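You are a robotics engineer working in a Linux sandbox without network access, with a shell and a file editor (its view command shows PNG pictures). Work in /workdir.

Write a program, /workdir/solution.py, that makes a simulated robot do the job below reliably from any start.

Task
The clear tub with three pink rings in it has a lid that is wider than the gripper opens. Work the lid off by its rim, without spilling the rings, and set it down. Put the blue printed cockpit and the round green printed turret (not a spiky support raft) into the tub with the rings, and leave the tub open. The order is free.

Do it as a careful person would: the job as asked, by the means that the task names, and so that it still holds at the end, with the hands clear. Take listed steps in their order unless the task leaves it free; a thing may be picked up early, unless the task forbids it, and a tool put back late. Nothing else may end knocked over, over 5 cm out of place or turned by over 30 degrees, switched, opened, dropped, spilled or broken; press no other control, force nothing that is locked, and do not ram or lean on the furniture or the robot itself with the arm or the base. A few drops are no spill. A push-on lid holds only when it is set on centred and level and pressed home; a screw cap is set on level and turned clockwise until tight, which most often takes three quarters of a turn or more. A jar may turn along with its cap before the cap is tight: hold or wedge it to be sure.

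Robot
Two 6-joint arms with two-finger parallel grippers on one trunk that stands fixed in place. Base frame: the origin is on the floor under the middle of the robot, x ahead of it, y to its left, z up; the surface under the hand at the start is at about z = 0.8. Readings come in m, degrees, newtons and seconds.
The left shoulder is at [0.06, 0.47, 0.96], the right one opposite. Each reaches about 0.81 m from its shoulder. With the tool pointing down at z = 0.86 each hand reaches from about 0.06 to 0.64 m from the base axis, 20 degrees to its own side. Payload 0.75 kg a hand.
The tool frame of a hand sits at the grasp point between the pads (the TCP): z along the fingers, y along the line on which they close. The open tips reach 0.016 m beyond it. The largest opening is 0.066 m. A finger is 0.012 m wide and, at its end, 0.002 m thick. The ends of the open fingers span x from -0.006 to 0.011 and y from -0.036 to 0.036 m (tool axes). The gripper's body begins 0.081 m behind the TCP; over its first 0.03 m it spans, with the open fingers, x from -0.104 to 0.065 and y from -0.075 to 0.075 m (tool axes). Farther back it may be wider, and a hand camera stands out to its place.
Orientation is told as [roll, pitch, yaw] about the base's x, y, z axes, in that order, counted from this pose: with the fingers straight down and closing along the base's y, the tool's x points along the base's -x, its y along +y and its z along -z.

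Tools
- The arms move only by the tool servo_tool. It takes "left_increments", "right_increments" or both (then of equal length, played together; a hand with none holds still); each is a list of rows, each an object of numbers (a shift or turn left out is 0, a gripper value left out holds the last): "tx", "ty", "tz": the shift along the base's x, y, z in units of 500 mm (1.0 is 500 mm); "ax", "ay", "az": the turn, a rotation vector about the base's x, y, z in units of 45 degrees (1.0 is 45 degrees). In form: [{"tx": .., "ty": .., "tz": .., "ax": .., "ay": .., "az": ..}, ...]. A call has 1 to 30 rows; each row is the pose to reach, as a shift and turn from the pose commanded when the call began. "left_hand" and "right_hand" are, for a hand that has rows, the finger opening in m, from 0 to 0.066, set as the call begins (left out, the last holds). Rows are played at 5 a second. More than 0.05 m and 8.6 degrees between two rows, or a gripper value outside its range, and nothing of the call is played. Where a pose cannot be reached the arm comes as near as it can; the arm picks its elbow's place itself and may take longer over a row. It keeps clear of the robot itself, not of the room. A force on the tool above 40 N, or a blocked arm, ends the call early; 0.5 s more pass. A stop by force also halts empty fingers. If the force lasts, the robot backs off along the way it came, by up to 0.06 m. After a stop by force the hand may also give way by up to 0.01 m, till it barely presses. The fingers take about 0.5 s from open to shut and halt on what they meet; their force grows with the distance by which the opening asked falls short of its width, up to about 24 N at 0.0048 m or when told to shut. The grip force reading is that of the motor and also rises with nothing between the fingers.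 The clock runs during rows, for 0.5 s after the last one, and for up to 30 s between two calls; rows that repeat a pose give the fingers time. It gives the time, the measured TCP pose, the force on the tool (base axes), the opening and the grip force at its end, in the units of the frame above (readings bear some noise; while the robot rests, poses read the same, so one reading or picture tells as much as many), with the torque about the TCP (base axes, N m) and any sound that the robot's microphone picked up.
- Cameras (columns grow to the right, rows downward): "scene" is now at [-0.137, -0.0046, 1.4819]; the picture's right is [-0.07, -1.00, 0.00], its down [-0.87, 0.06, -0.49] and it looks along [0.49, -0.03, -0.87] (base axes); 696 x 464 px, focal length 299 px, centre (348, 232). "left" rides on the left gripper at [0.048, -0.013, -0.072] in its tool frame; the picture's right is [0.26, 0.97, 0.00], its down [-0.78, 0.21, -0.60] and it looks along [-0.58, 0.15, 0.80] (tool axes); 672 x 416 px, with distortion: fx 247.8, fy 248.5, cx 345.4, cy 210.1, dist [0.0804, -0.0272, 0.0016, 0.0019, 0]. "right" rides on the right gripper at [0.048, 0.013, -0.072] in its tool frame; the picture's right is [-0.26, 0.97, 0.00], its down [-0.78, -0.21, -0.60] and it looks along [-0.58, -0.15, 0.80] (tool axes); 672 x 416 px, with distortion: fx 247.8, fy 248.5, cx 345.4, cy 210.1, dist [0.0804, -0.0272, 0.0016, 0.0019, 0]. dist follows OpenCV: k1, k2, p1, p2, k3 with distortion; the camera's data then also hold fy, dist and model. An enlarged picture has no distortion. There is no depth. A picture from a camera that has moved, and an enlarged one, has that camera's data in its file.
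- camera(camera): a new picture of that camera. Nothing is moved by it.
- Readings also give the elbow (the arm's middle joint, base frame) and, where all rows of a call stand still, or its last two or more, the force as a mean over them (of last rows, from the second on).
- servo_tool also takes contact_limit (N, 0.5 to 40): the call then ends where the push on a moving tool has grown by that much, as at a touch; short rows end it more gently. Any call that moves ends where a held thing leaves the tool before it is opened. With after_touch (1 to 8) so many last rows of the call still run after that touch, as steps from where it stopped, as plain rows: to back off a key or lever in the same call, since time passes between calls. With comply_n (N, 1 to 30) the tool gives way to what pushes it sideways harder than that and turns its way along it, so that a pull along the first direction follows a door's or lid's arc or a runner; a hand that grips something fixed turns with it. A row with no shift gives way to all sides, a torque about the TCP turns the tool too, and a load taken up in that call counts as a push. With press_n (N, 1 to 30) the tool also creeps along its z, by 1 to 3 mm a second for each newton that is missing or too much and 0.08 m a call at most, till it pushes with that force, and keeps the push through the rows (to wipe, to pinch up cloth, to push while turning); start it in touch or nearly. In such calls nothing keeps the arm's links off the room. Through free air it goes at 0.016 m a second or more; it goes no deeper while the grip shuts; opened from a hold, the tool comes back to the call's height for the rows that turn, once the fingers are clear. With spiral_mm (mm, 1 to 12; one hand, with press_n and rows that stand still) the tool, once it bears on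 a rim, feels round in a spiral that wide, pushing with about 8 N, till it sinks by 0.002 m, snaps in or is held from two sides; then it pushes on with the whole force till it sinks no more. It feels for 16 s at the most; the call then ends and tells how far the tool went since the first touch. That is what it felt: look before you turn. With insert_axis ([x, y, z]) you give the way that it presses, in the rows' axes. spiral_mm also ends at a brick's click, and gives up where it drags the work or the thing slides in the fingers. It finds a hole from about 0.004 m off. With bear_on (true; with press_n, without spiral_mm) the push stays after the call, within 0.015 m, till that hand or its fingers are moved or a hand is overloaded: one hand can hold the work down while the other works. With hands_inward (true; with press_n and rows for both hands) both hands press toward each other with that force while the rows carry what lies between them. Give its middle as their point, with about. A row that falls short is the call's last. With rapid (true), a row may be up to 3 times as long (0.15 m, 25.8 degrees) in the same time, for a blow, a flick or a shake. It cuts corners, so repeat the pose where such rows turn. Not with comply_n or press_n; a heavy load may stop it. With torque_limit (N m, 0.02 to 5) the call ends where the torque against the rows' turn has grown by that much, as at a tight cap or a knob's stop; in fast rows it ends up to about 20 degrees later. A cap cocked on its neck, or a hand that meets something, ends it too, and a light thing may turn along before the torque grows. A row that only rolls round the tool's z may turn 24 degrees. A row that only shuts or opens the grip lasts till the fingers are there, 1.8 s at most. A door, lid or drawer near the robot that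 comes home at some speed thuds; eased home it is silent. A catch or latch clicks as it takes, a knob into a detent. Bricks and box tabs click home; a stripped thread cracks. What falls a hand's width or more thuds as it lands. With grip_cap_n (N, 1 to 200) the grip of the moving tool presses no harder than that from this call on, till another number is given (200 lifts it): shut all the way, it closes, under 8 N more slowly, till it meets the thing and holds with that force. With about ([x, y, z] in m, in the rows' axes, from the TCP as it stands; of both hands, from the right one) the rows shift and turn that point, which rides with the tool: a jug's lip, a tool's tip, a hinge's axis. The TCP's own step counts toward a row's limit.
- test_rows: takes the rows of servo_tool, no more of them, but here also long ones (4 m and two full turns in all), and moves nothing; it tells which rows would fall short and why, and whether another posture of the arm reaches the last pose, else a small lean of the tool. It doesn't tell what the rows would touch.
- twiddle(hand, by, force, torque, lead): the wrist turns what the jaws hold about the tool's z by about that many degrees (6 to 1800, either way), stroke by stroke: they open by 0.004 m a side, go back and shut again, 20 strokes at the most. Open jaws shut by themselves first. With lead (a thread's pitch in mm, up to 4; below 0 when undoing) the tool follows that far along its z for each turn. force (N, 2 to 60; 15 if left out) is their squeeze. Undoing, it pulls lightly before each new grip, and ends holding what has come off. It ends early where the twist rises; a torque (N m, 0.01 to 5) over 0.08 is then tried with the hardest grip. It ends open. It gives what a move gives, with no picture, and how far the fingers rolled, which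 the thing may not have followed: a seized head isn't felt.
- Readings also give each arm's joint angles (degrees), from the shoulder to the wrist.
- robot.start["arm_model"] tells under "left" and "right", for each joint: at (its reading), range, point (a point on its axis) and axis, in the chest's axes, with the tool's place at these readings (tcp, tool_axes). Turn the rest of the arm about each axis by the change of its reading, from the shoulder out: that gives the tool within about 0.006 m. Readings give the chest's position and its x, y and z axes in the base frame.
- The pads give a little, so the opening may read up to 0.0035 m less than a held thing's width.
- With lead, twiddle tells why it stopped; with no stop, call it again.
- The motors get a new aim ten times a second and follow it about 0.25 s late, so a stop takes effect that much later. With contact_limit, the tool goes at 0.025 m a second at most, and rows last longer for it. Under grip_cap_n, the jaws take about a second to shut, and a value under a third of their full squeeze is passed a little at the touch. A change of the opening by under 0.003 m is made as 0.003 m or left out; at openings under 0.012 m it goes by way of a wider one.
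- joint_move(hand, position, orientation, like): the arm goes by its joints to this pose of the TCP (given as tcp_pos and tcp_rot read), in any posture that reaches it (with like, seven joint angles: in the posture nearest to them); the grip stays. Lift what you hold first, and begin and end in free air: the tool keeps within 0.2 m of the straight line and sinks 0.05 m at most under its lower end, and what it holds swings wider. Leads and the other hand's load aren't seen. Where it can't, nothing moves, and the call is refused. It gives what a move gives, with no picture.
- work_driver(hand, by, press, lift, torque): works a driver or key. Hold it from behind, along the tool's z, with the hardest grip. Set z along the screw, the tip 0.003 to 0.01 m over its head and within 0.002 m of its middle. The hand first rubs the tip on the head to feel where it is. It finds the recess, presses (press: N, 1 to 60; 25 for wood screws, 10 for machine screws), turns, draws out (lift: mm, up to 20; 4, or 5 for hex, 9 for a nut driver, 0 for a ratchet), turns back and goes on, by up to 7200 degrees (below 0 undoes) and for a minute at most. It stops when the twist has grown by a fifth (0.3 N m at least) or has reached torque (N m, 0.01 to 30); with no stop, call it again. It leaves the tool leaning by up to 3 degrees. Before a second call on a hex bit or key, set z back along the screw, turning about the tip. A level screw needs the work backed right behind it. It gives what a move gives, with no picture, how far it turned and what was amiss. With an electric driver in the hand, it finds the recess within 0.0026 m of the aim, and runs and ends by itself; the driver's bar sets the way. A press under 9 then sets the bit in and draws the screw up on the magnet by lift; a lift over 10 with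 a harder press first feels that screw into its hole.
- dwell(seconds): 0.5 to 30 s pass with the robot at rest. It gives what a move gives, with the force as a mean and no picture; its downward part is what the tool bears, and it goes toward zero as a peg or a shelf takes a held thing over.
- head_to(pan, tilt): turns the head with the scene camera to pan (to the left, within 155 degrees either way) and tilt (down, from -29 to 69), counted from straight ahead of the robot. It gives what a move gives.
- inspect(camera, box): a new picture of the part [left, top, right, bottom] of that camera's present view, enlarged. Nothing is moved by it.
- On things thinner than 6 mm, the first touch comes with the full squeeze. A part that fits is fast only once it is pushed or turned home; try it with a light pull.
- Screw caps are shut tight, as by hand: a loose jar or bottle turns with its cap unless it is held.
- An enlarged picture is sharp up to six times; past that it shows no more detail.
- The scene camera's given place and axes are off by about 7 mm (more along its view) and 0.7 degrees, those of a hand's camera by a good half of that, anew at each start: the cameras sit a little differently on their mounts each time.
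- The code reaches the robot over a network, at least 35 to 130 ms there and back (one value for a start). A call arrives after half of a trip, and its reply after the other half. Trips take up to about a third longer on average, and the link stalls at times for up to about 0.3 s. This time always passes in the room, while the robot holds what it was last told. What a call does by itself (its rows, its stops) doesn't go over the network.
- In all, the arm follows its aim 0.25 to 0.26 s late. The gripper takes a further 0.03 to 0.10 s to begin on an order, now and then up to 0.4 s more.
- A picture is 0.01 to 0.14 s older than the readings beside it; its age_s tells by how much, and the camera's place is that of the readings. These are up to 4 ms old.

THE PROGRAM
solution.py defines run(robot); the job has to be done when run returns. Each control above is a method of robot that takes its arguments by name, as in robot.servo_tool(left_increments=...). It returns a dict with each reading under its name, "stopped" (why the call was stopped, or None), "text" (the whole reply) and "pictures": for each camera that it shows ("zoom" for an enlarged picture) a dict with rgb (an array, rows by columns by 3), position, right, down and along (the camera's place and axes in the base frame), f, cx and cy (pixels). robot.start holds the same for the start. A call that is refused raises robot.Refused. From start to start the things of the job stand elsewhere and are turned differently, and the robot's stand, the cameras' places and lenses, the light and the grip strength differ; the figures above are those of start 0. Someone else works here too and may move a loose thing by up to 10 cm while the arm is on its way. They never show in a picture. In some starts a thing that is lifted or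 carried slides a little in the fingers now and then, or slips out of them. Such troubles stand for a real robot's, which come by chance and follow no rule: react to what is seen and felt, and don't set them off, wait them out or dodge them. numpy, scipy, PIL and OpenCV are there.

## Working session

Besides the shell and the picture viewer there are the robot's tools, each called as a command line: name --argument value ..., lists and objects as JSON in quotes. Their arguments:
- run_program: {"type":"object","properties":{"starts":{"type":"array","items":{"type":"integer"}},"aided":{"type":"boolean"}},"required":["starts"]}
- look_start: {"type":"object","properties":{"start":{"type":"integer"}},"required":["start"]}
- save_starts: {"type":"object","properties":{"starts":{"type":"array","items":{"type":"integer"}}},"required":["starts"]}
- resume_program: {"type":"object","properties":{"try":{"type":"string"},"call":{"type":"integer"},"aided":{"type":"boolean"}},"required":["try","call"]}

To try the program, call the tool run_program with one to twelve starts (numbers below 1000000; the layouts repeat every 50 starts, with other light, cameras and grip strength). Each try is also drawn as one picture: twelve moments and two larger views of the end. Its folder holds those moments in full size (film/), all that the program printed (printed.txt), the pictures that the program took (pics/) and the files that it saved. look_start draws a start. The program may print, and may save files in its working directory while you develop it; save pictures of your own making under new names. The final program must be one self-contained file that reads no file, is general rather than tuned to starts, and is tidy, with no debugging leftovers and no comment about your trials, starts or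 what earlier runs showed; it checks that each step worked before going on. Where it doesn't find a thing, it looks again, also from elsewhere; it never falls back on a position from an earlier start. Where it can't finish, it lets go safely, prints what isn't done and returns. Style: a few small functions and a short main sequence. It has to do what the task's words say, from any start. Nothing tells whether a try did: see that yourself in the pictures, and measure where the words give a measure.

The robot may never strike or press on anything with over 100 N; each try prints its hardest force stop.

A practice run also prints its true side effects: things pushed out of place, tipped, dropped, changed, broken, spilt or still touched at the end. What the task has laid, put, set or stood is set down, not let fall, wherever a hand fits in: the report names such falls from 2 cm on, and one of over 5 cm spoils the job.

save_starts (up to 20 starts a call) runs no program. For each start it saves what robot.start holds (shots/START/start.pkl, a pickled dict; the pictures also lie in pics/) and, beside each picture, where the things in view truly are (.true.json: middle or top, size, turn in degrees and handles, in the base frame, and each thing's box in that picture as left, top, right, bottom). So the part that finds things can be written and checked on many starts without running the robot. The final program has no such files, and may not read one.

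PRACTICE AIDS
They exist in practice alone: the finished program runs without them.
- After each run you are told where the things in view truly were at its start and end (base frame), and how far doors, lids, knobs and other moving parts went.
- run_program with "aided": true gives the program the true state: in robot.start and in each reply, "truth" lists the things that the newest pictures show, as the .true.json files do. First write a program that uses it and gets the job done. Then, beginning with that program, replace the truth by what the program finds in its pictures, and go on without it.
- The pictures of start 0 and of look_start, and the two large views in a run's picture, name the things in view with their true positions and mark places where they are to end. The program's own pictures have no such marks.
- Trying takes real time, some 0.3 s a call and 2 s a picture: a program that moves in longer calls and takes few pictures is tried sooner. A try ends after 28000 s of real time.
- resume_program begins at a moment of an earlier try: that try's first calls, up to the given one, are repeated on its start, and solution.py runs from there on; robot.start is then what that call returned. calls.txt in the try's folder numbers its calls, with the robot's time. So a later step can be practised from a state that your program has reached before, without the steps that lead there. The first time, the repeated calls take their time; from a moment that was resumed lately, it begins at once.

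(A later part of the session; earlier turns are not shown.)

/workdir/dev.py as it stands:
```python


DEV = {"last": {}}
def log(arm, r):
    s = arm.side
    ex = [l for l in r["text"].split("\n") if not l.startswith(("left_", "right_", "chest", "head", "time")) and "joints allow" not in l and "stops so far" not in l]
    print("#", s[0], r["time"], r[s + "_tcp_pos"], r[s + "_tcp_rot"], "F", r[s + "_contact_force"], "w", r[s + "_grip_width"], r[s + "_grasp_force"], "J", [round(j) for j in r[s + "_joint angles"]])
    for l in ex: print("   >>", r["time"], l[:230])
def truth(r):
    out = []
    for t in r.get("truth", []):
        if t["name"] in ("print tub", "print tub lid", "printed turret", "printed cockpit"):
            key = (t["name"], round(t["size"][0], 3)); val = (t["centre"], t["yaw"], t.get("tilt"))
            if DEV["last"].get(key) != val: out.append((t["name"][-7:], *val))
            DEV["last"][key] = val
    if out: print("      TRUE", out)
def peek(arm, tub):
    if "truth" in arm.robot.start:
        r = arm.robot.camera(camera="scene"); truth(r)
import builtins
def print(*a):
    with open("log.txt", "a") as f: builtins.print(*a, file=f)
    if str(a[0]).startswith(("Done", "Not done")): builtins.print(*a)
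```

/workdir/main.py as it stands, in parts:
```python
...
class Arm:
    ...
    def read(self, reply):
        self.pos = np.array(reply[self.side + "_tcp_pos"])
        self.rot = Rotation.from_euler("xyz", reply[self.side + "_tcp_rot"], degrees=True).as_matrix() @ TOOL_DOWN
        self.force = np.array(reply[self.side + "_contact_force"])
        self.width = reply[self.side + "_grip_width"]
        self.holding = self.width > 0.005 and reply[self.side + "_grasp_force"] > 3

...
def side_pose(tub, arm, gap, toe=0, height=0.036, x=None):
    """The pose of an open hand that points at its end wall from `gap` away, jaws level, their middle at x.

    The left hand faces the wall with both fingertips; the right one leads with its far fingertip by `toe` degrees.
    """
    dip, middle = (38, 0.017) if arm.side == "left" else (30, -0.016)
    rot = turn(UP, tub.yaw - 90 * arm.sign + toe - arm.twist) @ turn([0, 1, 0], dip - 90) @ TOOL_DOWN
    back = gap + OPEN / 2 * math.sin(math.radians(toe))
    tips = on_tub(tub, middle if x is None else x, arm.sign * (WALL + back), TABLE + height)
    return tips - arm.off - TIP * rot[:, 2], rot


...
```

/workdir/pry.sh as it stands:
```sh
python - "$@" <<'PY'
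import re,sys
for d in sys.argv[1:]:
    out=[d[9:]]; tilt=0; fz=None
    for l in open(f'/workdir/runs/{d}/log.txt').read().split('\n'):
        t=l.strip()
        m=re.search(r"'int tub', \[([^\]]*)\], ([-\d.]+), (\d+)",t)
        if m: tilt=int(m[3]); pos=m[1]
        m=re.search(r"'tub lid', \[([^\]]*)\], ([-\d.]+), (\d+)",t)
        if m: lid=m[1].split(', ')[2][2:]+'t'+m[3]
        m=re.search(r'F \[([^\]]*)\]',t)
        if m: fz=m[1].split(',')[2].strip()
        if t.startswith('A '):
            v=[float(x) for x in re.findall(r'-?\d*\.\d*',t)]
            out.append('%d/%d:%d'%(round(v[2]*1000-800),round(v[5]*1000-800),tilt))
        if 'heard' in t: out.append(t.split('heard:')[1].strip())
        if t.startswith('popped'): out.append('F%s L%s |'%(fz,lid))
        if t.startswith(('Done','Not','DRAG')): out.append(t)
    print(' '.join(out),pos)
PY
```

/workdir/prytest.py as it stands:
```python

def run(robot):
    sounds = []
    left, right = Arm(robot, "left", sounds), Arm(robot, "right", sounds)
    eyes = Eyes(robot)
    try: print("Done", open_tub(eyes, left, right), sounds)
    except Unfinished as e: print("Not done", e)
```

```bash
cd /workdir && sed -n 928,935p main.py; ./pry.sh $(ls runs | grep ^050); ls runs/050_start5033 runs/050_start5033/film; cat runs/050_start5033/printed.txt | head -20
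```

```text
            raise Unfinished("the tub is open, but I do not see the lid lying flat on the bench")
        print("Done: the lid is off and set down, and the cockpit and the turret are in the tub.")
    except (Unfinished, robot.Refused) as trouble:
        print(f"Not done: {'; '.join(undone)} ({trouble}).")
        give_up((left, right))
22457 35/38:0 34/41:0 pop 34/44:0 35/50:1 F4.3 L873t2 | Done True ['pop'] 0.38, -0.199, 0.836
257958 33/37:0 34/42:0 34/44:0 pop 32/46:0 32/50:0 F3.5 L871t1 | Done True ['pop'] 0.38, -0.194, 0.836
33 36/39:2 36/43:2 36/47:2 36/50:2 36/54:1 36/58:2 36/62:4 38/67:7 39/70:8 40/74:10 pop 33/72:1 F8.1 L878t4 | Done True ['pop'] 0.431, -0.143, 0.836
5003 35/39:0 35/42:0 35/46:0 34/48:0 pop 32/50:0 31/54:0 F4.8 L872t1 | Done True ['pop'] 0.332, -0.101, 0.836
5011 36/38:1 33/40:0 34/45:0 34/48:0 pop 34/53:0 35/58:0 F4.3 L874t2 | Done True ['pop'] 0.33, -0.2, 0.836
5018 38/40:1 35/42:0 34/45:0 34/49:0 34/52:0 pop 34/56:0 35/61:0 F3.9 L874t2 | Done True ['pop'] 0.379, -0.201, 0.836
5021 38/40:1 34/41:0 34/44:0 34/48:0 pop 34/52:0 34/56:0 F3.2 L873t2 | Done True ['pop'] 0.432, -0.203, 0.836
5026 38/41:2 36/42:1 35/45:1 34/49:0 pop 34/52:0 35/57:1 F4.2 L874t2 | Done True ['pop'] 0.379, -0.198, 0.836
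5031 36/39:0 36/43:0 36/46:0 35/50:0 35/54:0 pop 34/57:0 34/61:0 F6.9 L873t2 | Done True ['pop'] 0.432, -0.101, 0.836
5033 36/39:2 37/44:2 36/47:2 36/51:2 35/54:2 35/57:0 35/61:4 36/65:6 37/69:7 38/73:10 38/76:12 36/77:12 36/80:14 36/82:15 35/84:17 F7.6 L887t17 | 40/44:1 40/47:1 40/51:1 41/55:1 40/58:1 42/63:1 41/66:4 42/70:7 42/73:8 40/75:8 39/77:6 36/78:0 35/80:0 36/83:0 36/86:0 F7.6 L87t0 | 44/47:3 43/49:6 43/53:9 44/57:11 41/59:11 41/63:14 41/66:14 41/70:14 40/73:15 41/77:16 41/80:17 41/83:18 pop 40/86:18 F8.7 L886t18 | DRAGGED [-0.003  0.006] DRAGGED [ 0.004 -0.008] Done True ['pop'] 0.442, -0.143, 0.836
5036 35/38:0 35/42:0 35/46:0 34/49:0 34/53:0 34/57:0 pop 34/60:0 F8.3 L872t1 | Done True ['pop'] 0.382, -0.147, 0.836
5039 38/41:2 37/44:1 36/46:1 36/50:1 36/54:0 pop 36/58:1 37/63:1 F3.6 L874t3 | Done True ['pop'] 0.331, -0.202, 0.836
runs/050_start5033:
calls.txt
film
film.png
log.txt
pics
printed.txt
solution.py

runs/050_start5033/film:
00_0s.png
01_81s.png
02_133s.png
03_150s.png
04_185s.png
05_192s.png
06_195s.png
07_202s.png
08_206s.png
09_208s.png
10_214s.png
11_227s.png
Done True ['pop']
```

```bash
cd /workdir && cut -c1-230 runs/050_start5033/log.txt | sed -n 1,150p
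```

```text
   tips [array([ 0.006375, -0.032625]), array([0.00536364, 0.03709091])]
   tips [array([ 0.00216667, -0.03766667]), array([0.00233333, 0.03616667])]
# l 4.1 [0.2829, 0.4501, 1.067] [-0.7, 0.3, 0.0] F [10.4, -0.8, 3.7] w 0.066 0.2 J [4, -26, 0, 114, 1, 92, 4]
# r 6.6 [0.2823, -0.4493, 1.0618] [0.5, 0.2, 0.1] F [11.7, 2.7, 3.9] w 0.066 0.0 J [5, -26, 0, 115, 0, 91, 5]
      TRUE [('int tub', [0.43, -0.15, 0.836], -90.0, 0), ('cockpit', [0.391, 0.086, 0.812], -115.0, 0), (' turret', [0.496, 0.221, 0.814], 33.0, 0), ('tub lid', [0.43, -0.15, 0.87], -90.0, 0)]
   tub Tub(pos=array([ 0.431, -0.15 ,  0.874]), yaw=np.float64(-0.5), score=np.float32(0.42655215), covered=True) Tub(pos=array([ 0.429, -0.15 ,  0.874]), yaw=np.float64(0.0), score=np.float32(0.30806404), covered=False)
   lid place (np.float64(-5.551115123125783e-17), np.float64(-0.245))
# l 15.3 [0.438, -0.0234, 0.9708] [-1.6, -51.7, -89.1] F [-12.9, 12.0, -0.2] w 0.0561 0.0 J [41, 34, 0, 71, 52, 49, -75]
# l 16.1 [0.4385, -0.0464, 0.9435] [-0.8, -51.7, -90.6] F [-15.1, 15.0, -0.3] w 0.0561 0.1 J [43, 40, 0, 67, 53, 48, -76]
# r 19.5 [0.4335, -0.2774, 0.9781] [1.9, -60.2, 87.7] F [-13.4, -1.8, 0.3] w 0.066 0.1 J [3, 12, 0, 111, 66, 72, -117]
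# r 20.4 [0.4423, -0.2559, 0.9436] [-0.2, -60.2, 90.1] F [-6.2, -2.1, 3.2] w 0.066 0.1 J [6, 18, 0, 110, 69, 68, -122]
   now Tub(pos=array([ 0.431, -0.15 ,  0.874]), yaw=np.float64(-0.5), score=np.float32(0.404835), covered=True)
# l 23.6 [0.4406, -0.0575, 0.9283] [0.4, -52.2, -90.5] F [-15.3, 15.3, 1.5] w 0.0561 0.2 J [44, 42, 0, 66, 54, 45, -77]
# l 24.3 [0.4445, -0.0663, 0.9165] [0.3, -52.4, -90.7] F [-16.9, 16.4, 0.2] w 0.0561 0.0 J [44, 45, 0, 63, 54, 45, -77]
# l 27.9 [0.4465, -0.0708, 0.9024] [0.5, -53.8, -90.2] F [7.2, -5.9, 8.2] w 0.0558 0.0 J [44, 47, 0, 63, 58, 43, -80]
# r 28.6 [0.4443, -0.2447, 0.9313] [-1.2, -60.3, 90.9] F [1.8, -1.4, 5.7] w 0.066 0.1 J [8, 20, 0, 110, 71, 66, -124]
# r 29.4 [0.4401, -0.2364, 0.912] [0.1, -60.0, 89.4] F [2.2, -2.0, 5.7] w 0.066 0.2 J [9, 21, 0, 112, 73, 63, -127]
# r 33.0 [0.4416, -0.2349, 0.8856] [0.2, -60.8, 88.6] F [-0.6, -1.3, 10.7] w 0.066 0.1 J [9, 25, 0, 113, 76, 62, -132]
   now Tub(pos=array([ 0.431, -0.15 ,  0.874]), yaw=np.float64(0.0), score=np.float32(0.3659808), covered=True)
   tips [array([ 0.46627752, -0.08822489]), array([ 0.405468  , -0.08728838])]
   CAL left [-0.0107 -0.0005 -0.0131] -1.1 0.005
   tips [array([ 0.41433359, -0.22655289]), array([ 0.48238914, -0.23283067])]
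   CAL right [ 0.0064 -0.0117  0.0024] -4.0 0.0023
# l 36.4 [0.4431, -0.0667, 0.9023] [-2.0, -51.3, -88.6] F [-3.4, 3.7, -5.1] w 0.0561 0.0 J [45, 46, 0, 62, 54, 45, -76]
# l 37.6 [0.4601, 0.0219, 0.9373] [0.4, -52.1, -90.1] F [17.2, -13.5, -3.8] w 0.0561 0.0 J [36, 34, 0, 79, 59, 48, -88]
# l 38.6 [0.4565, 0.0307, 0.9089] [2.7, -53.3, -92.2] F [3.6, -2.1, 5.3] w 0.0561 0.1 J [35, 35, 0, 84, 66, 45, -98]
# r 39.4 [0.4378, -0.2363, 0.8966] [5.0, -59.5, 84.8] F [-0.5, -0.6, -9.2] w 0.066 0.0 J [9, 24, 0, 112, 73, 63, -126]
# r 40.5 [0.4103, -0.3153, 0.9234] [-1.4, -60.6, 94.6] F [12.9, 0.2, -6.7] w 0.066 0.1 J [-3, 17, 0, 117, 64, 74, -133]
# r 41.5 [0.406, -0.3192, 0.878] [-3.8, -59.8, 97.4] F [1.2, -1.3, 5.1] w 0.066 0.0 J [-3, 22, 0, 119, 66, 70, -142]
   now Tub(pos=array([ 0.431, -0.15 ,  0.874]), yaw=np.float64(0.0), score=np.float32(0.45197347), covered=True)
# l 47.3 [0.4558, 0.0281, 0.8956] [-0.8, -51.9, -87.7] F [-13.5, 11.1, 2.8] w 0.0561 0.0 J [36, 36, 0, 84, 64, 44, -95]
# l 48.2 [0.4582, 0.0142, 0.8905] [0.1, -51.6, -89.0] F [-13.9, 10.2, 1.7] w 0.0561 0.1 J [37, 38, 0, 80, 63, 44, -93]
# l 48.9 [0.4571, 0.0048, 0.8831] [0.3, -51.7, -89.3] F [-14.6, 11.3, 2.1] w 0.0561 0.1 J [38, 40, 0, 79, 63, 43, -93]
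# l 49.7 [0.459, -0.0035, 0.8755] [-0.4, -52.1, -88.5] F [-13.3, 12.8, 3.5] w 0.0561 0.1 J [39, 42, 0, 77, 64, 42, -93]
# l 50.5 [0.4589, -0.0121, 0.8664] [-0.2, -52.2, -88.8] F [-14.6, 12.8, 3.2] w 0.0561 0.0 J [39, 44, 0, 76, 65, 42, -93]
# l 51.2 [0.4581, -0.022, 0.8602] [-0.1, -52.3, -88.9] F [-14.4, 13.2, 3.6] w 0.0561 0.1 J [40, 45, 0, 74, 65, 41, -93]
# l 52.0 [0.4589, -0.0309, 0.8601] [0.1, -51.9, -88.7] F [-14.4, 14.1, 3.7] w 0.0561 0.1 J [41, 46, 0, 71, 63, 41, -90]
# l 52.8 [0.4582, -0.0393, 0.8592] [0.3, -51.9, -89.1] F [-14.9, 14.7, 3.9] w 0.0561 0.1 J [42, 48, 0, 69, 62, 41, -89]
# l 53.5 [0.4612, -0.0482, 0.8583] [0.1, -52.0, -88.8] F [-16.8, 15.4, 3.3] w 0.0561 0.1 J [42, 49, 0, 66, 60, 41, -86]
# r 54.5 [0.4049, -0.2964, 0.8394] [1.9, -59.8, 96.3] F [-10.1, -0.7, 5.1] w 0.066 0.1 J [0, 30, 0, 116, 66, 70, -143]
# r 55.4 [0.4109, -0.2854, 0.8395] [-0.1, -60.0, 99.2] F [-8.5, -1.5, 6.1] w 0.066 0.1 J [2, 31, 0, 114, 67, 70, -143]
# r 56.1 [0.4116, -0.2752, 0.8402] [0.2, -60.3, 98.5] F [-6.6, -1.4, 2.8] w 0.066 0.0 J [4, 31, 0, 114, 68, 69, -142]
# r 56.9 [0.4123, -0.2664, 0.8389] [0.1, -59.9, 98.2] F [3.9, -1.3, -0.2] w 0.066 0.1 J [5, 31, 0, 114, 69, 67, -142]
# r 57.6 [0.4125, -0.2606, 0.8389] [1.0, -59.9, 96.8] F [8.9, -5.5, -4.6] w 0.066 0.0 J [6, 31, 0, 114, 70, 67, -141]
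# r 60.8 [0.4125, -0.2602, 0.839] [1.4, -59.9, 96.4] F [5.2, -6.5, -3.8] w 0.066 0.1 J [6, 31, 0, 114, 70, 67, -141]
# r 61.6 [0.4134, -0.258, 0.8389] [1.2, -59.9, 96.2] F [1.0, -9.0, -2.4] w 0.066 0.2 J [6, 31, 0, 114, 70, 66, -141]
# r 62.3 [0.4143, -0.256, 0.8389] [1.3, -59.8, 95.8] F [-1.6, -10.8, -0.5] w 0.066 0.0 J [6, 31, 0, 114, 71, 66, -141]
# r 63.1 [0.415, -0.2542, 0.8387] [1.5, -59.8, 95.2] F [-2.8, -14.0, -0.3] w 0.066 0.1 J [7, 31, 0, 114, 71, 66, -140]
# r 63.9 [0.4158, -0.2528, 0.8389] [1.4, -59.7, 95.2] F [-3.9, -15.5, 1.4] w 0.066 0.0 J [7, 31, 0, 114, 72, 66, -140]
# r 64.6 [0.4161, -0.2521, 0.839] [1.6, -59.7, 94.9] F [-5.4, -15.5, -0.1] w 0.066 0.1 J [7, 31, 0, 114, 72, 65, -140]
# r 65.4 [0.4163, -0.2513, 0.8391] [1.6, -59.6, 94.8] F [-1.3, -16.4, -1.9] w 0.066 0.0 J [7, 31, 0, 114, 72, 65, -140]
      TRUE [('int tub', [0.434, -0.151, 0.836], -89.0, 0), ('tub lid', [0.434, -0.151, 0.87], -89.0, 0)]
# r 69.0 [0.4178, -0.2503, 0.8428] [-1.0, -59.6, 99.6] F [-11.0, -14.3, 4.1] w 0.066 0.0 J [7, 32, 0, 112, 70, 67, -140]
# r 69.9 [0.4208, -0.2495, 0.8432] [5.4, -59.8, 94.1] F [-12.8, -15.7, 4.4] w 0.0657 0.0 J [7, 33, 0, 110, 68, 68, -136]
      TRUE [('int tub', [0.436, -0.147, 0.839], -89.0, 2), ('tub lid', [0.435, -0.147, 0.873], -89.0, 2)]
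   A [ 0.4571 -0.2426  0.8361] B [ 0.3923 -0.2526  0.8392]
# r 71.1 [0.421, -0.2489, 0.8456] [12.3, -59.9, 88.0] F [-10.2, -16.7, 5.3] w 0.066 0.2 J [7, 33, 0, 108, 67, 70, -132]
      TRUE [('int tub', [0.436, -0.146, 0.839], -89.0, 2), ('tub lid', [0.435, -0.146, 0.873], -89.0, 2)]
   A [ 0.4569 -0.242   0.8367] B [ 0.392  -0.2519  0.8437]
# r 72.1 [0.4211, -0.2476, 0.847] [19.0, -60.0, 82.1] F [-12.5, -17.0, 4.6] w 0.0657 0.0 J [7, 34, 0, 107, 67, 72, -128]
      TRUE [('int tub', [0.436, -0.144, 0.839], -89.0, 2), ('tub lid', [0.435, -0.144, 0.873], -89.0, 2)]
   A [ 0.4562 -0.2407  0.8365] B [ 0.3921 -0.2505  0.8472]
# r 73.2 [0.4219, -0.2474, 0.8481] [26.1, -59.2, 75.8] F [-12.2, -16.8, 4.0] w 0.0657 0.0 J [7, 35, 0, 105, 66, 74, -124]
      TRUE [('tub lid', [0.435, -0.144, 0.872], -89.0, 2)]
   A [ 0.4562 -0.2406  0.8358] B [ 0.3929 -0.2502  0.8506]
# r 74.3 [0.4233, -0.2471, 0.8493] [32.4, -58.3, 70.4] F [-12.1, -18.3, 4.4] w 0.0657 0.1 J [7, 36, 0, 104, 65, 76, -121]
      TRUE [('int tub', [0.437, -0.143, 0.838], -89.0, 2), ('tub lid', [0.435, -0.143, 0.872], -89.0, 2)]
   A [ 0.4566 -0.2403  0.8354] B [ 0.3943 -0.2499  0.8539]
# r 75.3 [0.4243, -0.2472, 0.8503] [38.5, -57.0, 65.6] F [-14.4, -18.9, 4.2] w 0.0657 0.0 J [7, 37, 0, 102, 64, 78, -117]
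      TRUE [('int tub', [0.437, -0.142, 0.839], -89.0, 0), ('tub lid', [0.437, -0.142, 0.872], -89.0, 0)]
   A [ 0.4565 -0.2402  0.8348] B [ 0.3955 -0.2502  0.8571]
# r 76.4 [0.425, -0.2472, 0.8522] [44.1, -55.4, 60.5] F [-13.1, -17.0, 5.3] w 0.0657 0.1 J [7, 38, 0, 100, 64, 80, -114]
      TRUE [('int tub', [0.437, -0.142, 0.84], -90.0, 4), ('tub lid', [0.439, -0.142, 0.874], -90.0, 4)]
   A [ 0.4562 -0.2404  0.8351] B [ 0.3966 -0.2499  0.8611]
# r 77.4 [0.4268, -0.2473, 0.8544] [48.9, -54.0, 56.8] F [-12.7, -18.3, 6.5] w 0.0653 0.0 J [7, 39, 0, 98, 64, 83, -110]
      TRUE [('int tub', [0.438, -0.142, 0.843], -90.0, 6), ('tub lid', [0.441, -0.142, 0.876], -90.0, 6)]
   A [ 0.4566 -0.2404  0.8362] B [ 0.3989 -0.2502  0.8651]
# r 78.4 [0.4286, -0.2477, 0.8564] [53.6, -52.8, 53.3] F [-13.0, -16.9, 6.9] w 0.0653 0.0 J [7, 41, 0, 97, 64, 85, -108]
      TRUE [('int tub', [0.439, -0.141, 0.844], -90.0, 7), ('tub lid', [0.443, -0.141, 0.878], -90.0, 7)]
   A [ 0.4572 -0.2404  0.8372] B [ 0.4012 -0.2508  0.869 ]
# r 79.5 [0.4303, -0.2473, 0.8585] [57.4, -51.1, 50.2] F [-10.7, -19.1, 8.0] w 0.0653 0.0 J [6, 42, 0, 95, 64, 87, -105]
      TRUE [('int tub', [0.44, -0.141, 0.847], -90.0, 10), ('tub lid', [0.445, -0.141, 0.88], -90.0, 10)]
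   A [ 0.4579 -0.24    0.8383] B [ 0.4034 -0.2504  0.8728]
# r 80.5 [0.432, -0.2472, 0.86] [62.0, -48.8, 46.6] F [-12.1, -16.7, 8.7] w 0.0653 0.1 J [6, 43, 0, 94, 64, 89, -102]
      TRUE [('int tub', [0.441, -0.141, 0.849], -90.0, 12), ('tub lid', [0.448, -0.141, 0.882], -90.0, 12)]
   A [ 0.4581 -0.2398  0.8385] B [ 0.406  -0.2503  0.8765]
# r 81.7 [0.433, -0.2474, 0.8589] [66.1, -46.4, 43.8] F [-10.1, -18.2, 8.9] w 0.065 0.2 J [6, 45, 0, 92, 65, 91, -98]
      TRUE [('int tub', [0.441, -0.14, 0.849], -90.0, 12), ('tub lid', [0.448, -0.14, 0.882], -90.0, 12)]
   A [ 0.4573 -0.2399  0.8364] B [ 0.408  -0.2507  0.8774]
# r 82.8 [0.434, -0.247, 0.86] [69.1, -44.2, 41.4] F [-12.2, -17.8, 9.4] w 0.0653 0.0 J [6, 46, 0, 91, 65, 93, -96]
      TRUE [('int tub', [0.442, -0.14, 0.851], -90.0, 14), ('tub lid', [0.45, -0.14, 0.884], -90.0, 14)]
   A [ 0.4572 -0.2395  0.8365] B [ 0.4099 -0.2502  0.8802]
# r 83.8 [0.435, -0.2468, 0.8604] [72.2, -41.1, 39.2] F [-12.2, -17.4, 9.7] w 0.065 0.0 J [6, 47, 0, 89, 66, 94, -92]
      TRUE [('int tub', [0.443, -0.14, 0.853], -90.0, 15), ('tub lid', [0.452, -0.14, 0.885], -90.0, 15)]
   A [ 0.4563 -0.2395  0.8358] B [ 0.4122 -0.2498  0.8825]
# r 84.8 [0.4371, -0.2467, 0.8604] [75.2, -38.3, 37.3] F [-13.7, -16.7, 7.6] w 0.065 0.2 J [6, 48, 0, 88, 66, 96, -89]
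      TRUE [('int tub', [0.444, -0.14, 0.854], -91.0, 17), ('tub lid', [0.454, -0.14, 0.887], -91.0, 17)]
   A [ 0.4567 -0.2393  0.835 ] B [ 0.4156 -0.2497  0.8843]
   popped False toe 4.5 A [ 0.4567 -0.2393  0.835 ] B [ 0.4156 -0.2497  0.8843]
# r 85.9 [0.4324, -0.2469, 0.8479] [70.7, -42.8, 40.3] F [15.3, -17.4, -4.4] w 0.0653 0.0 J [6, 48, 0, 90, 65, 93, -96]
# r 87.2 [0.425, -0.2719, 0.8467] [71.1, -42.7, 42.0] F [11.0, 1.6, -8.5] w 0.066 0.1 J [4, 47, 0, 91, 62, 96, -98]
# r 89.2 [0.4149, -0.2997, 0.8428] [0.4, -60.2, 102.5] F [13.1, 1.2, -8.2] w 0.066 0.1 J [0, 33, 0, 110, 62, 74, -142]
# r 89.9 [0.4166, -0.2897, 0.8422] [-0.9, -60.0, 102.6] F [14.0, -1.1, -9.3] w 0.066 0.2 J [2, 32, 0, 111, 64, 72, -142]
# r 90.7 [0.4149, -0.2768, 0.843] [-0.1, -60.1, 102.0] F [0.7, -1.5, -5.2] w 0.066 0.2 J [4, 32, 0, 111, 65, 71, -141]
# r 91.5 [0.4159, -0.2687, 0.8435] [-0.2, -59.8, 102.3] F [-5.1, -1.5, -2.2] w 0.066 0.0 J [5, 32, 0, 110, 65, 71, -140]
# r 92.2 [0.4184, -0.2638, 0.8437] [-0.6, -59.7, 102.1] F [-4.1, -5.9, 0.1] w 0.0657 0.2 J [5, 32, 0, 110, 66, 70, -140]
# r 95.4 [0.4198, -0.2628, 0.8437] [-0.6, -59.6, 101.8] F [-4.6, -7.8, -0.2] w 0.066 0.0 J [6, 32, 0, 110, 66, 70, -140]
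# r 96.2 [0.4203, -0.2614, 0.8438] [-0.2, -59.6, 101.1] F [-7.2, -8.6, 0.7] w 0.0657 0.0 J [6, 32, 0, 110, 67, 69, -139]
# r 96.9 [0.4212, -0.259, 0.8438] [-0.1, -59.6, 100.6] F [-6.6, -10.6, 0.0] w 0.0657 0.0 J [6, 32, 0, 110, 67, 69, -139]
# r 97.7 [0.4226, -0.2567, 0.8436] [-0.4, -59.5, 100.5] F [-5.9, -11.8, 1.1] w 0.0657 0.0 J [6, 32, 0, 110, 68, 68, -139]
# r 98.5 [0.4236, -0.2545, 0.8439] [-0.3, -59.4, 100.1] F [-7.0, -15.0, 2.9] w 0.0657 0.1 J [7, 32, 0, 110, 68, 68, -139]
# r 99.3 [0.4242, -0.2538, 0.8437] [-0.3, -59.3, 100.1] F [-7.3, -15.5, 1.3] w 0.0657 0.0 J [7, 32, 0, 110, 68, 68, -138]
# r 100.1 [0.4252, -0.2529, 0.8439] [-0.3, -59.2, 100.0] F [-8.3, -16.5, 3.5] w 0.0657 0.1 J [7, 32, 0, 109, 68, 68, -138]
      TRUE [('int tub', [0.438, -0.149, 0.836], -89.0, 0), ('tub lid', [0.438, -0.149, 0.87], -89.0, 0)]
# r 103.5 [0.428, -0.2518, 0.8468] [-1.5, -59.5, 102.9] F [-12.0, -14.4, 4.3] w 0.0657 0.1 J [7, 33, 0, 108, 67, 69, -138]
# r 104.5 [0.4292, -0.2508, 0.8474] [5.4, -60.4, 96.9] F [-13.1, -14.9, 5.1] w 0.0657 0.1 J [7, 34, 0, 106, 66, 72, -134]
      TRUE [('int tub', [0.44, -0.146, 0.837], -89.0, 1), ('tub lid', [0.44, -0.145, 0.871], -89.0, 1)]
   A [ 0.4646 -0.2423  0.8404] B [ 0.4003 -0.2555  0.8435]
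# r 105.5 [0.4299, -0.25, 0.8486] [12.6, -60.9, 90.6] F [-11.9, -16.3, 5.5] w 0.0657 0.1 J [7, 35, 0, 104, 65, 74, -131]
      TRUE [('int tub', [0.44, -0.144, 0.837], -89.0, 1), ('tub lid', [0.44, -0.144, 0.871], -89.0, 1)]
   A [ 0.4647 -0.2415  0.84  ] B [ 0.4007 -0.2547  0.8469]
# r 106.6 [0.4308, -0.2495, 0.8506] [19.5, -60.7, 84.4] F [-12.0, -16.5, 5.3] w 0.0657 0.0 J [7, 36, 0, 102, 64, 76, -127]
      TRUE [('int tub', [0.441, -0.144, 0.837], -89.0, 1), ('tub lid', [0.441, -0.143, 0.871], -89.0, 1)]
   A [ 0.4649 -0.2411  0.8403] B [ 0.4014 -0.2541  0.851 ]
# r 107.6 [0.432, -0.2491, 0.8527] [26.9, -60.2, 78.0] F [-13.4, -16.9, 5.6] w 0.0653 0.1 J [7, 37, 0, 100, 64, 78, -123]
      TRUE [('int tub', [0.441, -0.143, 0.837], -89.0, 1), ('tub lid', [0.441, -0.142, 0.871], -89.0, 1)]
   A [ 0.465  -0.2407  0.8407] B [ 0.4028 -0.2537  0.8554]
# r 108.7 [0.4329, -0.2488, 0.8533] [32.9, -59.5, 72.6] F [-12.7, -18.1, 4.5] w 0.0653 0.0 J [7, 38, 0, 99, 64, 80, -120]
      TRUE [('int tub', [0.441, -0.142, 0.837], -89.0, 1)]
   A [ 0.4652 -0.2405  0.8399] B [ 0.4037 -0.2532  0.8579]
# r 109.8 [0.4343, -0.2486, 0.8562] [39.0, -58.7, 67.5] F [-10.5, -16.5, 5.5] w 0.0653 0.0 J [7, 39, 0, 97, 63, 82, -117]
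      TRUE [('int tub', [0.442, -0.142, 0.839], -89.0, 1), ('tub lid', [0.442, -0.141, 0.873], -89.0, 1)]
   A [ 0.4656 -0.2401  0.8415] B [ 0.4053 -0.2531  0.8629]
# r 110.8 [0.4362, -0.2484, 0.8567] [45.0, -57.3, 62.3] F [-12.6, -17.9, 6.5] w 0.0653 0.2 J [6, 41, 0, 95, 63, 84, -113]
      TRUE [('int tub', [0.443, -0.141, 0.841], -89.0, 4), ('tub lid', [0.445, -0.141, 0.875], -89.0, 4)]
   A [ 0.4665 -0.2399  0.8406] B [ 0.4075 -0.2529  0.8655]
# r 111.9 [0.4374, -0.2481, 0.8596] [50.2, -55.7, 58.3] F [-12.8, -18.1, 7.1] w 0.065 0.1 J [6, 42, 0, 94, 63, 86, -110]
      TRUE [('int tub', [0.443, -0.14, 0.844], -90.0, 7), ('tub lid', [0.447, -0.14, 0.878], -90.0, 7)]
   A [ 0.4663 -0.2395  0.8422] B [ 0.4093 -0.2527  0.8703]
# r 112.9 [0.4386, -0.2483, 0.8602] [54.6, -54.4, 54.6] F [-12.3, -17.9, 8.1] w 0.0647 0.0 J [6, 43, 0, 92, 63, 88, -108]
      TRUE [('int tub', [0.444, -0.14, 0.846], -90.0, 8), ('tub lid', [0.449, -0.14, 0.879], -90.0, 8)]
   A [ 0.4664 -0.2397  0.8419] B [ 0.411  -0.2529  0.8726]
# r 113.9 [0.4391, -0.2485, 0.8601] [60.2, -52.2, 50.6] F [-13.2, -18.9, 9.1] w 0.065 0.1 J [6, 44, 0, 90, 64, 91, -104]
      TRUE [('int tub', [0.443, -0.14, 0.845], -90.0, 8), ('tub lid', [0.448, -0.14, 0.879], -90.0, 8)]
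   A [ 0.4654 -0.2395  0.8404] B [ 0.4121 -0.2535  0.875 ]
# r 115.0 [0.4393, -0.2489, 0.8596] [64.5, -49.7, 47.3] F [-14.1, -19.0, 8.9] w 0.065 0.1 J [6, 46, 0, 89, 64, 93, -101]
      TRUE [('int tub', [0.442, -0.14, 0.843], -90.0, 6), ('tub lid', [0.445, -0.14, 0.876], -90.0, 6)]
   A [ 0.4641 -0.24    0.8386] B [ 0.4132 -0.2539  0.8766]
# r 116.0 [0.4403, -0.249, 0.8583] [68.4, -46.1, 44.2] F [-14.7, -17.2, 6.9] w 0.0653 0.0 J [6, 47, 0, 87, 64, 94, -97]
      TRUE [('int tub', [0.44, -0.14, 0.836], -89.0, 0), ('tub lid', [0.44, -0.14, 0.87], -89.0, 0)]
```

```bash
cd /workdir && cp main.py main_050.py && cat main.py dev.py prytest.py > solution.py && python -c "import ast;ast.parse(open('solution.py').read())"
```

```text
(no output)
```

run_program --starts '[83,133,183,233,283,333]' --aided true

```text
start 83: the program ran to its end; ended at 146 s after 143 calls; force stops 0; side effects: none; picture: runs/051_start83/film.png
truly, at the start (base frame, m): print tub middle [0.43, -0.15, 0.836], turned -90.0 degrees; printed cockpit middle [0.391, 0.086, 0.812], turned -115.0 degrees; printed turret middle [0.496, 0.221, 0.814], turned 33.0 degrees; print tub lid middle [0.43, -0.15, 0.87], turned -90.0 degrees; printed collar middle [0.393, -0.203, 0.825], turned -91.0 degrees; printed collar middle [0.393, -0.151, 0.825], turned -91.0 degrees; printed collar middle [0.394, -0.099, 0.825], turned -91.0 degrees; support raft middle [0.585, 0.155, 0.81], turned -110.0 degrees; turret print middle [0.69, 0.082, 0.921], turned -90.0 degrees; cockpit print middle [0.69, 0.02, 0.918], turned -90.0 degrees; loaded build plate middle [0.69, 0.05, 0.856], turned -90.0 degrees
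truly, at the end (base frame, m): print tub middle [0.436, -0.145, 0.836], turned -90.0 degrees; printed cockpit middle [0.391, 0.086, 0.812], turned -115.0 degrees; printed turret middle [0.496, 0.221, 0.814], turned 33.0 degrees; print tub lid middle [0.433, -0.39, 0.805], turned -89.0 degrees; printed collar middle [0.398, -0.198, 0.825], turned -92.0 degrees; support raft middle [0.585, -0.375, 0.812], turned -50.0 degrees; printed collar middle [0.4, -0.145, 0.825], turned -92.0 degrees; masking tape middle [0.59, -0.525, 0.809], turned -90.0 degrees; sponge middle [0.61, -0.61, 0.816]; printed collar middle [0.401, -0.093, 0.825], turned -92.0 degrees
truly, parts that move: kitchen scale tare button slides from 0 (shut) to 2 (open) mm: -0 at the start, -0 to -0 on the way, -0 at the end; stirrer knob turns from 0 (shut) to 180 (open) degrees: 0 at the start, 0 to 0 on the way, 0 at the end
Done True ['pop']

start 133: the program ran to its end; ended at 140 s after 138 calls; force stops 0; side effects: none; picture: runs/051_start133/film.png
truly, at the start (base frame, m): print tub middle [0.43, -0.15, 0.836], turned -90.0 degrees; printed cockpit middle [0.391, 0.086, 0.812], turned -115.0 degrees; printed turret middle [0.496, 0.221, 0.814], turned 33.0 degrees; print tub lid middle [0.43, -0.15, 0.87], turned -90.0 degrees; printed collar middle [0.393, -0.151, 0.825], turned -91.0 degrees; printed collar middle [0.393, -0.203, 0.825], turned -91.0 degrees; printed collar middle [0.394, -0.099, 0.825], turned -91.0 degrees; support raft middle [0.585, 0.155, 0.81], turned -110.0 degrees; support raft middle [0.585, -0.375, 0.812], turned -50.0 degrees; turret print middle [0.69, 0.082, 0.921], turned -90.0 degrees; plastic scraper middle [0.648, -0.11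, 0.803], turned -15.0 degrees; printed hull middle [0.65, -0.28, 0.815], turned -90.0 degrees; cockpit print middle [0.69, 0.02, 0.918], turned -90.0 degrees; loaded build plate middle [0.69, 0.05, 0.856], turned -90.0 degrees
truly, at the end (base frame, m): print tub middle [0.431, -0.146, 0.836], turned -94.0 degrees; printed cockpit middle [0.391, 0.086, 0.812], turned -115.0 degrees; printed turret middle [0.496, 0.221, 0.814], turned 33.0 degrees; print tub lid middle [0.427, -0.4, 0.805], turned -94.0 degrees; printed collar middle [0.391, -0.196, 0.825], turned -95.0 degrees; printed collar middle [0.395, -0.145, 0.825], turned -94.0 degrees; support raft middle [0.585, -0.375, 0.812], turned -50.0 degrees; masking tape middle [0.59, -0.525, 0.809], turned -90.0 degrees; printed collar middle [0.398, -0.092, 0.825], turned -94.0 degrees; sponge middle [0.61, -0.61, 0.816]
truly, parts that move: kitchen scale tare button slides from 0 (shut) to 2 (open) mm: -0 at the start, -0 to -0 on the way, -0 at the end; stirrer knob turns from 0 (shut) to 180 (open) degrees: 0 at the start, 0 to 0 on the way, 0 at the end
Done True ['pop']

start 183: the program ran to its end; ended at 147 s after 143 calls; force stops 0; side effects: none; picture: runs/051_start183/film.png
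truly, at the start (base frame, m): print tub middle [0.43, -0.15, 0.836], turned -90.0 degrees; printed cockpit middle [0.391, 0.086, 0.812], turned -115.0 degrees; printed turret middle [0.496, 0.221, 0.814], turned 33.0 degrees; print tub lid middle [0.43, -0.15, 0.87], turned -90.0 degrees; printed collar middle [0.394, -0.099, 0.825], turned -91.0 degrees; printed collar middle [0.393, -0.151, 0.825], turned -91.0 degrees; printed collar middle [0.393, -0.203, 0.825], turned -91.0 degrees; support raft middle [0.585, 0.155, 0.81], turned -110.0 degrees; turret print middle [0.69, 0.082, 0.921], turned -90.0 degrees; cockpit print middle [0.69, 0.02, 0.918], turned -90.0 degrees; loaded build plate middle [0.69, 0.05, 0.856], turned -90.0 degrees
truly, at the end (base frame, m): print tub middle [0.431, -0.145, 0.836], turned -89.0 degrees; printed cockpit middle [0.391, 0.086, 0.812], turned -115.0 degrees; printed turret middle [0.496, 0.221, 0.814], turned 33.0 degrees; print tub lid middle [0.437, -0.397, 0.805], turned -88.0 degrees; printed collar middle [0.394, -0.199, 0.825], turned -90.0 degrees; printed collar middle [0.394, -0.148, 0.825], turned -90.0 degrees; support raft middle [0.585, -0.375, 0.812], turned -50.0 degrees; masking tape middle [0.59, -0.525, 0.809], turned -90.0 degrees; printed collar middle [0.394, -0.095, 0.825], turned -90.0 degrees; sponge middle [0.61, -0.61, 0.816]
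truly, parts that move: kitchen scale tare button slides from 0 (shut) to 2 (open) mm: -0 at the start, -0 to -0 on the way, -0 at the end; stirrer knob turns from 0 (shut) to 180 (open) degrees: 0 at the start, 0 to 0 on the way, 0 at the end
Done True ['pop']

start 233: the program ran to its end; ended at 145 s after 149 calls; force stops 0; side effects: none; picture: runs/051_start233/film.png
truly, at the start (base frame, m): print tub middle [0.43, -0.15, 0.836], turned -90.0 degrees; printed cockpit middle [0.391, 0.086, 0.812], turned -115.0 degrees; printed turret middle [0.496, 0.221, 0.814], turned 33.0 degrees; print tub lid middle [0.43, -0.15, 0.87], turned -90.0 degrees; printed collar middle [0.393, -0.151, 0.825], turned -91.0 degrees; printed collar middle [0.393, -0.203, 0.825], turned -91.0 degrees; printed collar middle [0.394, -0.099, 0.825], turned -91.0 degrees; support raft middle [0.585, 0.155, 0.81], turned -110.0 degrees; support raft middle [0.585, -0.375, 0.812], turned -50.0 degrees; turret print middle [0.69, 0.082, 0.921], turned -90.0 degrees; plastic scraper middle [0.648, -0.109, 0.803], turned -15.0 degrees; printed hull middle [0.65, -0.28, 0.815], turned -90.0 degrees; cockpit print middle [0.69, 0.02, 0.918], turned -90.0 degrees; loaded build plate middle [0.69, 0.05, 0.856], turned -90.0 degrees
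truly, at the end (base frame, m): print tub middle [0.43, -0.143, 0.836], turned -90.0 degrees; printed cockpit middle [0.391, 0.086, 0.812], turned -115.0 degrees; printed turret middle [0.496, 0.221, 0.814], turned 33.0 degrees; print tub lid middle [0.449, -0.393, 0.805], turned -89.0 degrees; printed collar middle [0.392, -0.196, 0.825], turned -92.0 degrees; printed collar middle [0.394, -0.144, 0.825], turned -92.0 degrees; support raft middle [0.585, -0.375, 0.812], turned -50.0 degrees; masking tape middle [0.59, -0.525, 0.809], turned -90.0 degrees; printed collar middle [0.395, -0.092, 0.825], turned -92.0 degrees; sponge middle [0.61, -0.61, 0.816]
truly, parts that move: kitchen scale tare button slides from 0 (shut) to 2 (open) mm: -0 at the start, -0 to -0 on the way, -0 at the end; stirrer knob turns from 0 (shut) to 180 (open) degrees: 0 at the start, 0 to 0 on the way, 0 at the end
Done True ['pop']

start 283: the program ran to its end; ended at 151 s after 155 calls; force stops 0; side effects: none; picture: runs/051_start283/film.png
truly, at the start (base frame, m): print tub middle [0.43, -0.15, 0.836], turned -90.0 degrees; printed cockpit middle [0.391, 0.086, 0.812], turned -115.0 degrees; printed turret middle [0.496, 0.221, 0.814], turned 33.0 degrees; print tub lid middle [0.43, -0.15, 0.87], turned -90.0 degrees; printed collar middle [0.393, -0.203, 0.825], turned -91.0 degrees; printed collar middle [0.393, -0.151, 0.825], turned -91.0 degrees; printed collar middle [0.394, -0.099, 0.825], turned -91.0 degrees; support raft middle [0.585, 0.155, 0.81], turned -110.0 degrees; turret print middle [0.69, 0.082, 0.921], turned -90.0 degrees; cockpit print middle [0.69, 0.02, 0.918], turned -90.0 degrees
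truly, at the end (base frame, m): print tub middle [0.43, -0.142, 0.836], turned -89.0 degrees; printed cockpit middle [0.391, 0.086, 0.812], turned -115.0 degrees; printed turret middle [0.496, 0.221, 0.814], turned 33.0 degrees; print tub lid middle [0.459, -0.391, 0.805], turned -87.0 degrees; printed collar middle [0.394, -0.196, 0.825], turned -90.0 degrees; support raft middle [0.585, -0.375, 0.812], turned -50.0 degrees; printed collar middle [0.395, -0.143, 0.825], turned -90.0 degrees; masking tape middle [0.59, -0.525, 0.809], turned -90.0 degrees; printed collar middle [0.396, -0.091, 0.825], turned -90.0 degrees
truly, parts that move: kitchen scale tare button slides from 0 (shut) to 2 (open) mm: -0 at the start, -0 to -0 on the way, -0 at the end; stirrer knob turns from 0 (shut) to 180 (open) degrees: 0 at the start, 0 to 0 on the way, 0 at the end
Done True ['pop']

start 333: the program ran to its end; ended at 149 s after 152 calls; force stops 0; side effects: none; picture: runs/051_start333/film.png
truly, at the start (base frame, m): print tub middle [0.43, -0.15, 0.836], turned -90.0 degrees; printed cockpit middle [0.391, 0.086, 0.812], turned -115.0 degrees; printed turret middle [0.496, 0.221, 0.814], turned 33.0 degrees; print tub lid middle [0.43, -0.15, 0.87], turned -90.0 degrees; printed collar middle [0.393, -0.151, 0.825], turned -91.0 degrees; printed collar middle [0.394, -0.099, 0.825], turned -91.0 degrees; printed collar middle [0.393, -0.203, 0.825], turned -91.0 degrees; support raft middle [0.585, 0.155, 0.81], turned -110.0 degrees; turret print middle [0.69, 0.082, 0.921], turned -90.0 degrees; cockpit print middle [0.69, 0.02, 0.918], turned -90.0 degrees; loaded build plate middle [0.69, 0.05, 0.856], turned -90.0 degrees;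 plastic scraper middle [0.648, -0.109, 0.803], turned -15.0 degrees; support raft middle [0.585, -0.375, 0.812], turned -50.0 degrees; printed hull middle [0.65, -0.28, 0.815], turned -90.0 degrees; printed cockpit middle [0.67, 0.26, 0.814], turned -70.0 degrees
truly, at the end (base frame, m): print tub middle [0.435, -0.143, 0.836], turned -89.0 degrees; printed cockpit middle [0.391, 0.086, 0.812], turned -115.0 degrees; printed turret middle [0.496, 0.221, 0.814], turned 33.0 degrees; print tub lid middle [0.444, -0.386, 0.805], turned -89.0 degrees; printed collar middle [0.4, -0.196, 0.825], turned -90.0 degrees; support raft middle [0.585, -0.375, 0.812], turned -50.0 degrees; printed collar middle [0.401, -0.144, 0.825], turned -90.0 degrees; masking tape middle [0.59, -0.525, 0.809], turned -90.0 degrees; sponge middle [0.61, -0.61, 0.816]
truly, parts that move: kitchen scale tare button slides from 0 (shut) to 2 (open) mm: -0 at the start, -0 to -0 on the way, -0 at the end; stirrer knob turns from 0 (shut) to 180 (open) degrees: 0 at the start, 0 to 0 on the way, 0 at the end
Done True ['pop']
```

```bash
cd /workdir && ./pry.sh $(ls runs | grep ^051); for d in runs/051_* runs/050_start5033 runs/050_start33; do echo $d $(grep CAL $d/log.txt); done
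```

```text
133 35/39:0 35/42:0 35/46:0 35/50:0 35/54:0 36/57:1 37/62:3 pop 35/64:0 F12.1 L874t2 | Done True ['pop'] 0.431, -0.146, 0.836
183 35/38:0 34/42:0 34/45:0 34/49:0 34/53:0 35/57:2 37/62:4 pop 35/63:1 F7.3 L874t2 | Done True ['pop'] 0.431, -0.145, 0.836
233 35/38:1 35/42:1 35/46:1 35/50:1 35/54:1 35/57:2 36/62:4 38/66:6 39/70:8 36/71:8 pop 29/69:1 F6.0 L877t2 | Done True ['pop'] 0.43, -0.143, 0.836
283 40/43:2 39/45:2 40/50:2 40/54:2 39/57:2 39/61:2 38/64:3 39/68:6 39/71:9 41/76:12 42/80:13 43/84:16 41/84:16 pop 32/80:3 F5.4 L882t6 | Done True ['pop'] 0.43, -0.142, 0.836
333 40/42:3 39/46:3 40/50:3 38/53:2 39/57:2 39/61:2 39/64:2 39/68:5 40/72:7 40/75:10 41/79:12 42/83:15 pop 34/80:2 F5.7 L881t6 | Done True ['pop'] 0.435, -0.143, 0.836
83 35/38:0 34/42:0 34/46:0 34/49:0 34/53:0 35/57:1 36/62:4 38/67:6 pop 34/66:0 F7.6 L874t3 | Done True ['pop'] 0.436, -0.145, 0.836
runs/051_start133 CAL left [-0.0107 0.0041 -0.0133] -1.6 0.0044 CAL right [ 0.0072 -0.0064 0.0027] -4.3 0.0018
runs/051_start183 CAL left [-0.0067 0.0028 -0.0129] -1.6 0.0029 CAL right [ 0.0096 -0.0054 0.0027] -5.0 0.0003
runs/051_start233 CAL left [-0.0171 0.0037 -0.0129] -0.7 0.0046 CAL right [ 0.0003 -0.0052 0.0022] -4.2 0.0012
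runs/051_start283 CAL left [-0.0032 0.004 -0.0131] -0.4 0.0045 CAL right [ 0.0157 -0.0056 0.0028] -3.4 0.0016
runs/051_start333 CAL left [ 0.0009 -0. -0.0132] -0.9 0.0065 CAL right [ 0.0207 -0.014 0.0027] -4.0 0.0042
runs/051_start83 CAL left [-0.0155 -0.0038 -0.0127] -1.3 0.0048 CAL right [ 0.0003 -0.0156 0.0026] -4.6 0.0024
runs/050_start5033 CAL left [-0.0107 -0.0005 -0.0131] -1.1 0.005 CAL right [ 0.0064 -0.0117 0.0024] -4.0 0.0023
runs/050_start33 CAL left [-0.0105 0.0078 -0.013 ] -1.5 0.004 CAL right [ 0.007 -0.0006 0.0024] -4.3 0.0005
```

```bash
cd /workdir && sed 's/dip, middle = (38, 0.017) if arm.side == "left" else (30, -0.016)/dip, middle = (38, 0.005) if arm.side == "left" else (30, -0.028)/' main.py > v1.py && diff main.py v1.py; cat v1.py dev.py prytest.py > solution.py
```

```text
437c437
<     dip, middle = (38, 0.017) if arm.side == "left" else (30, -0.016)
---
>     dip, middle = (38, 0.005) if arm.side == "left" else (30, -0.028)
```

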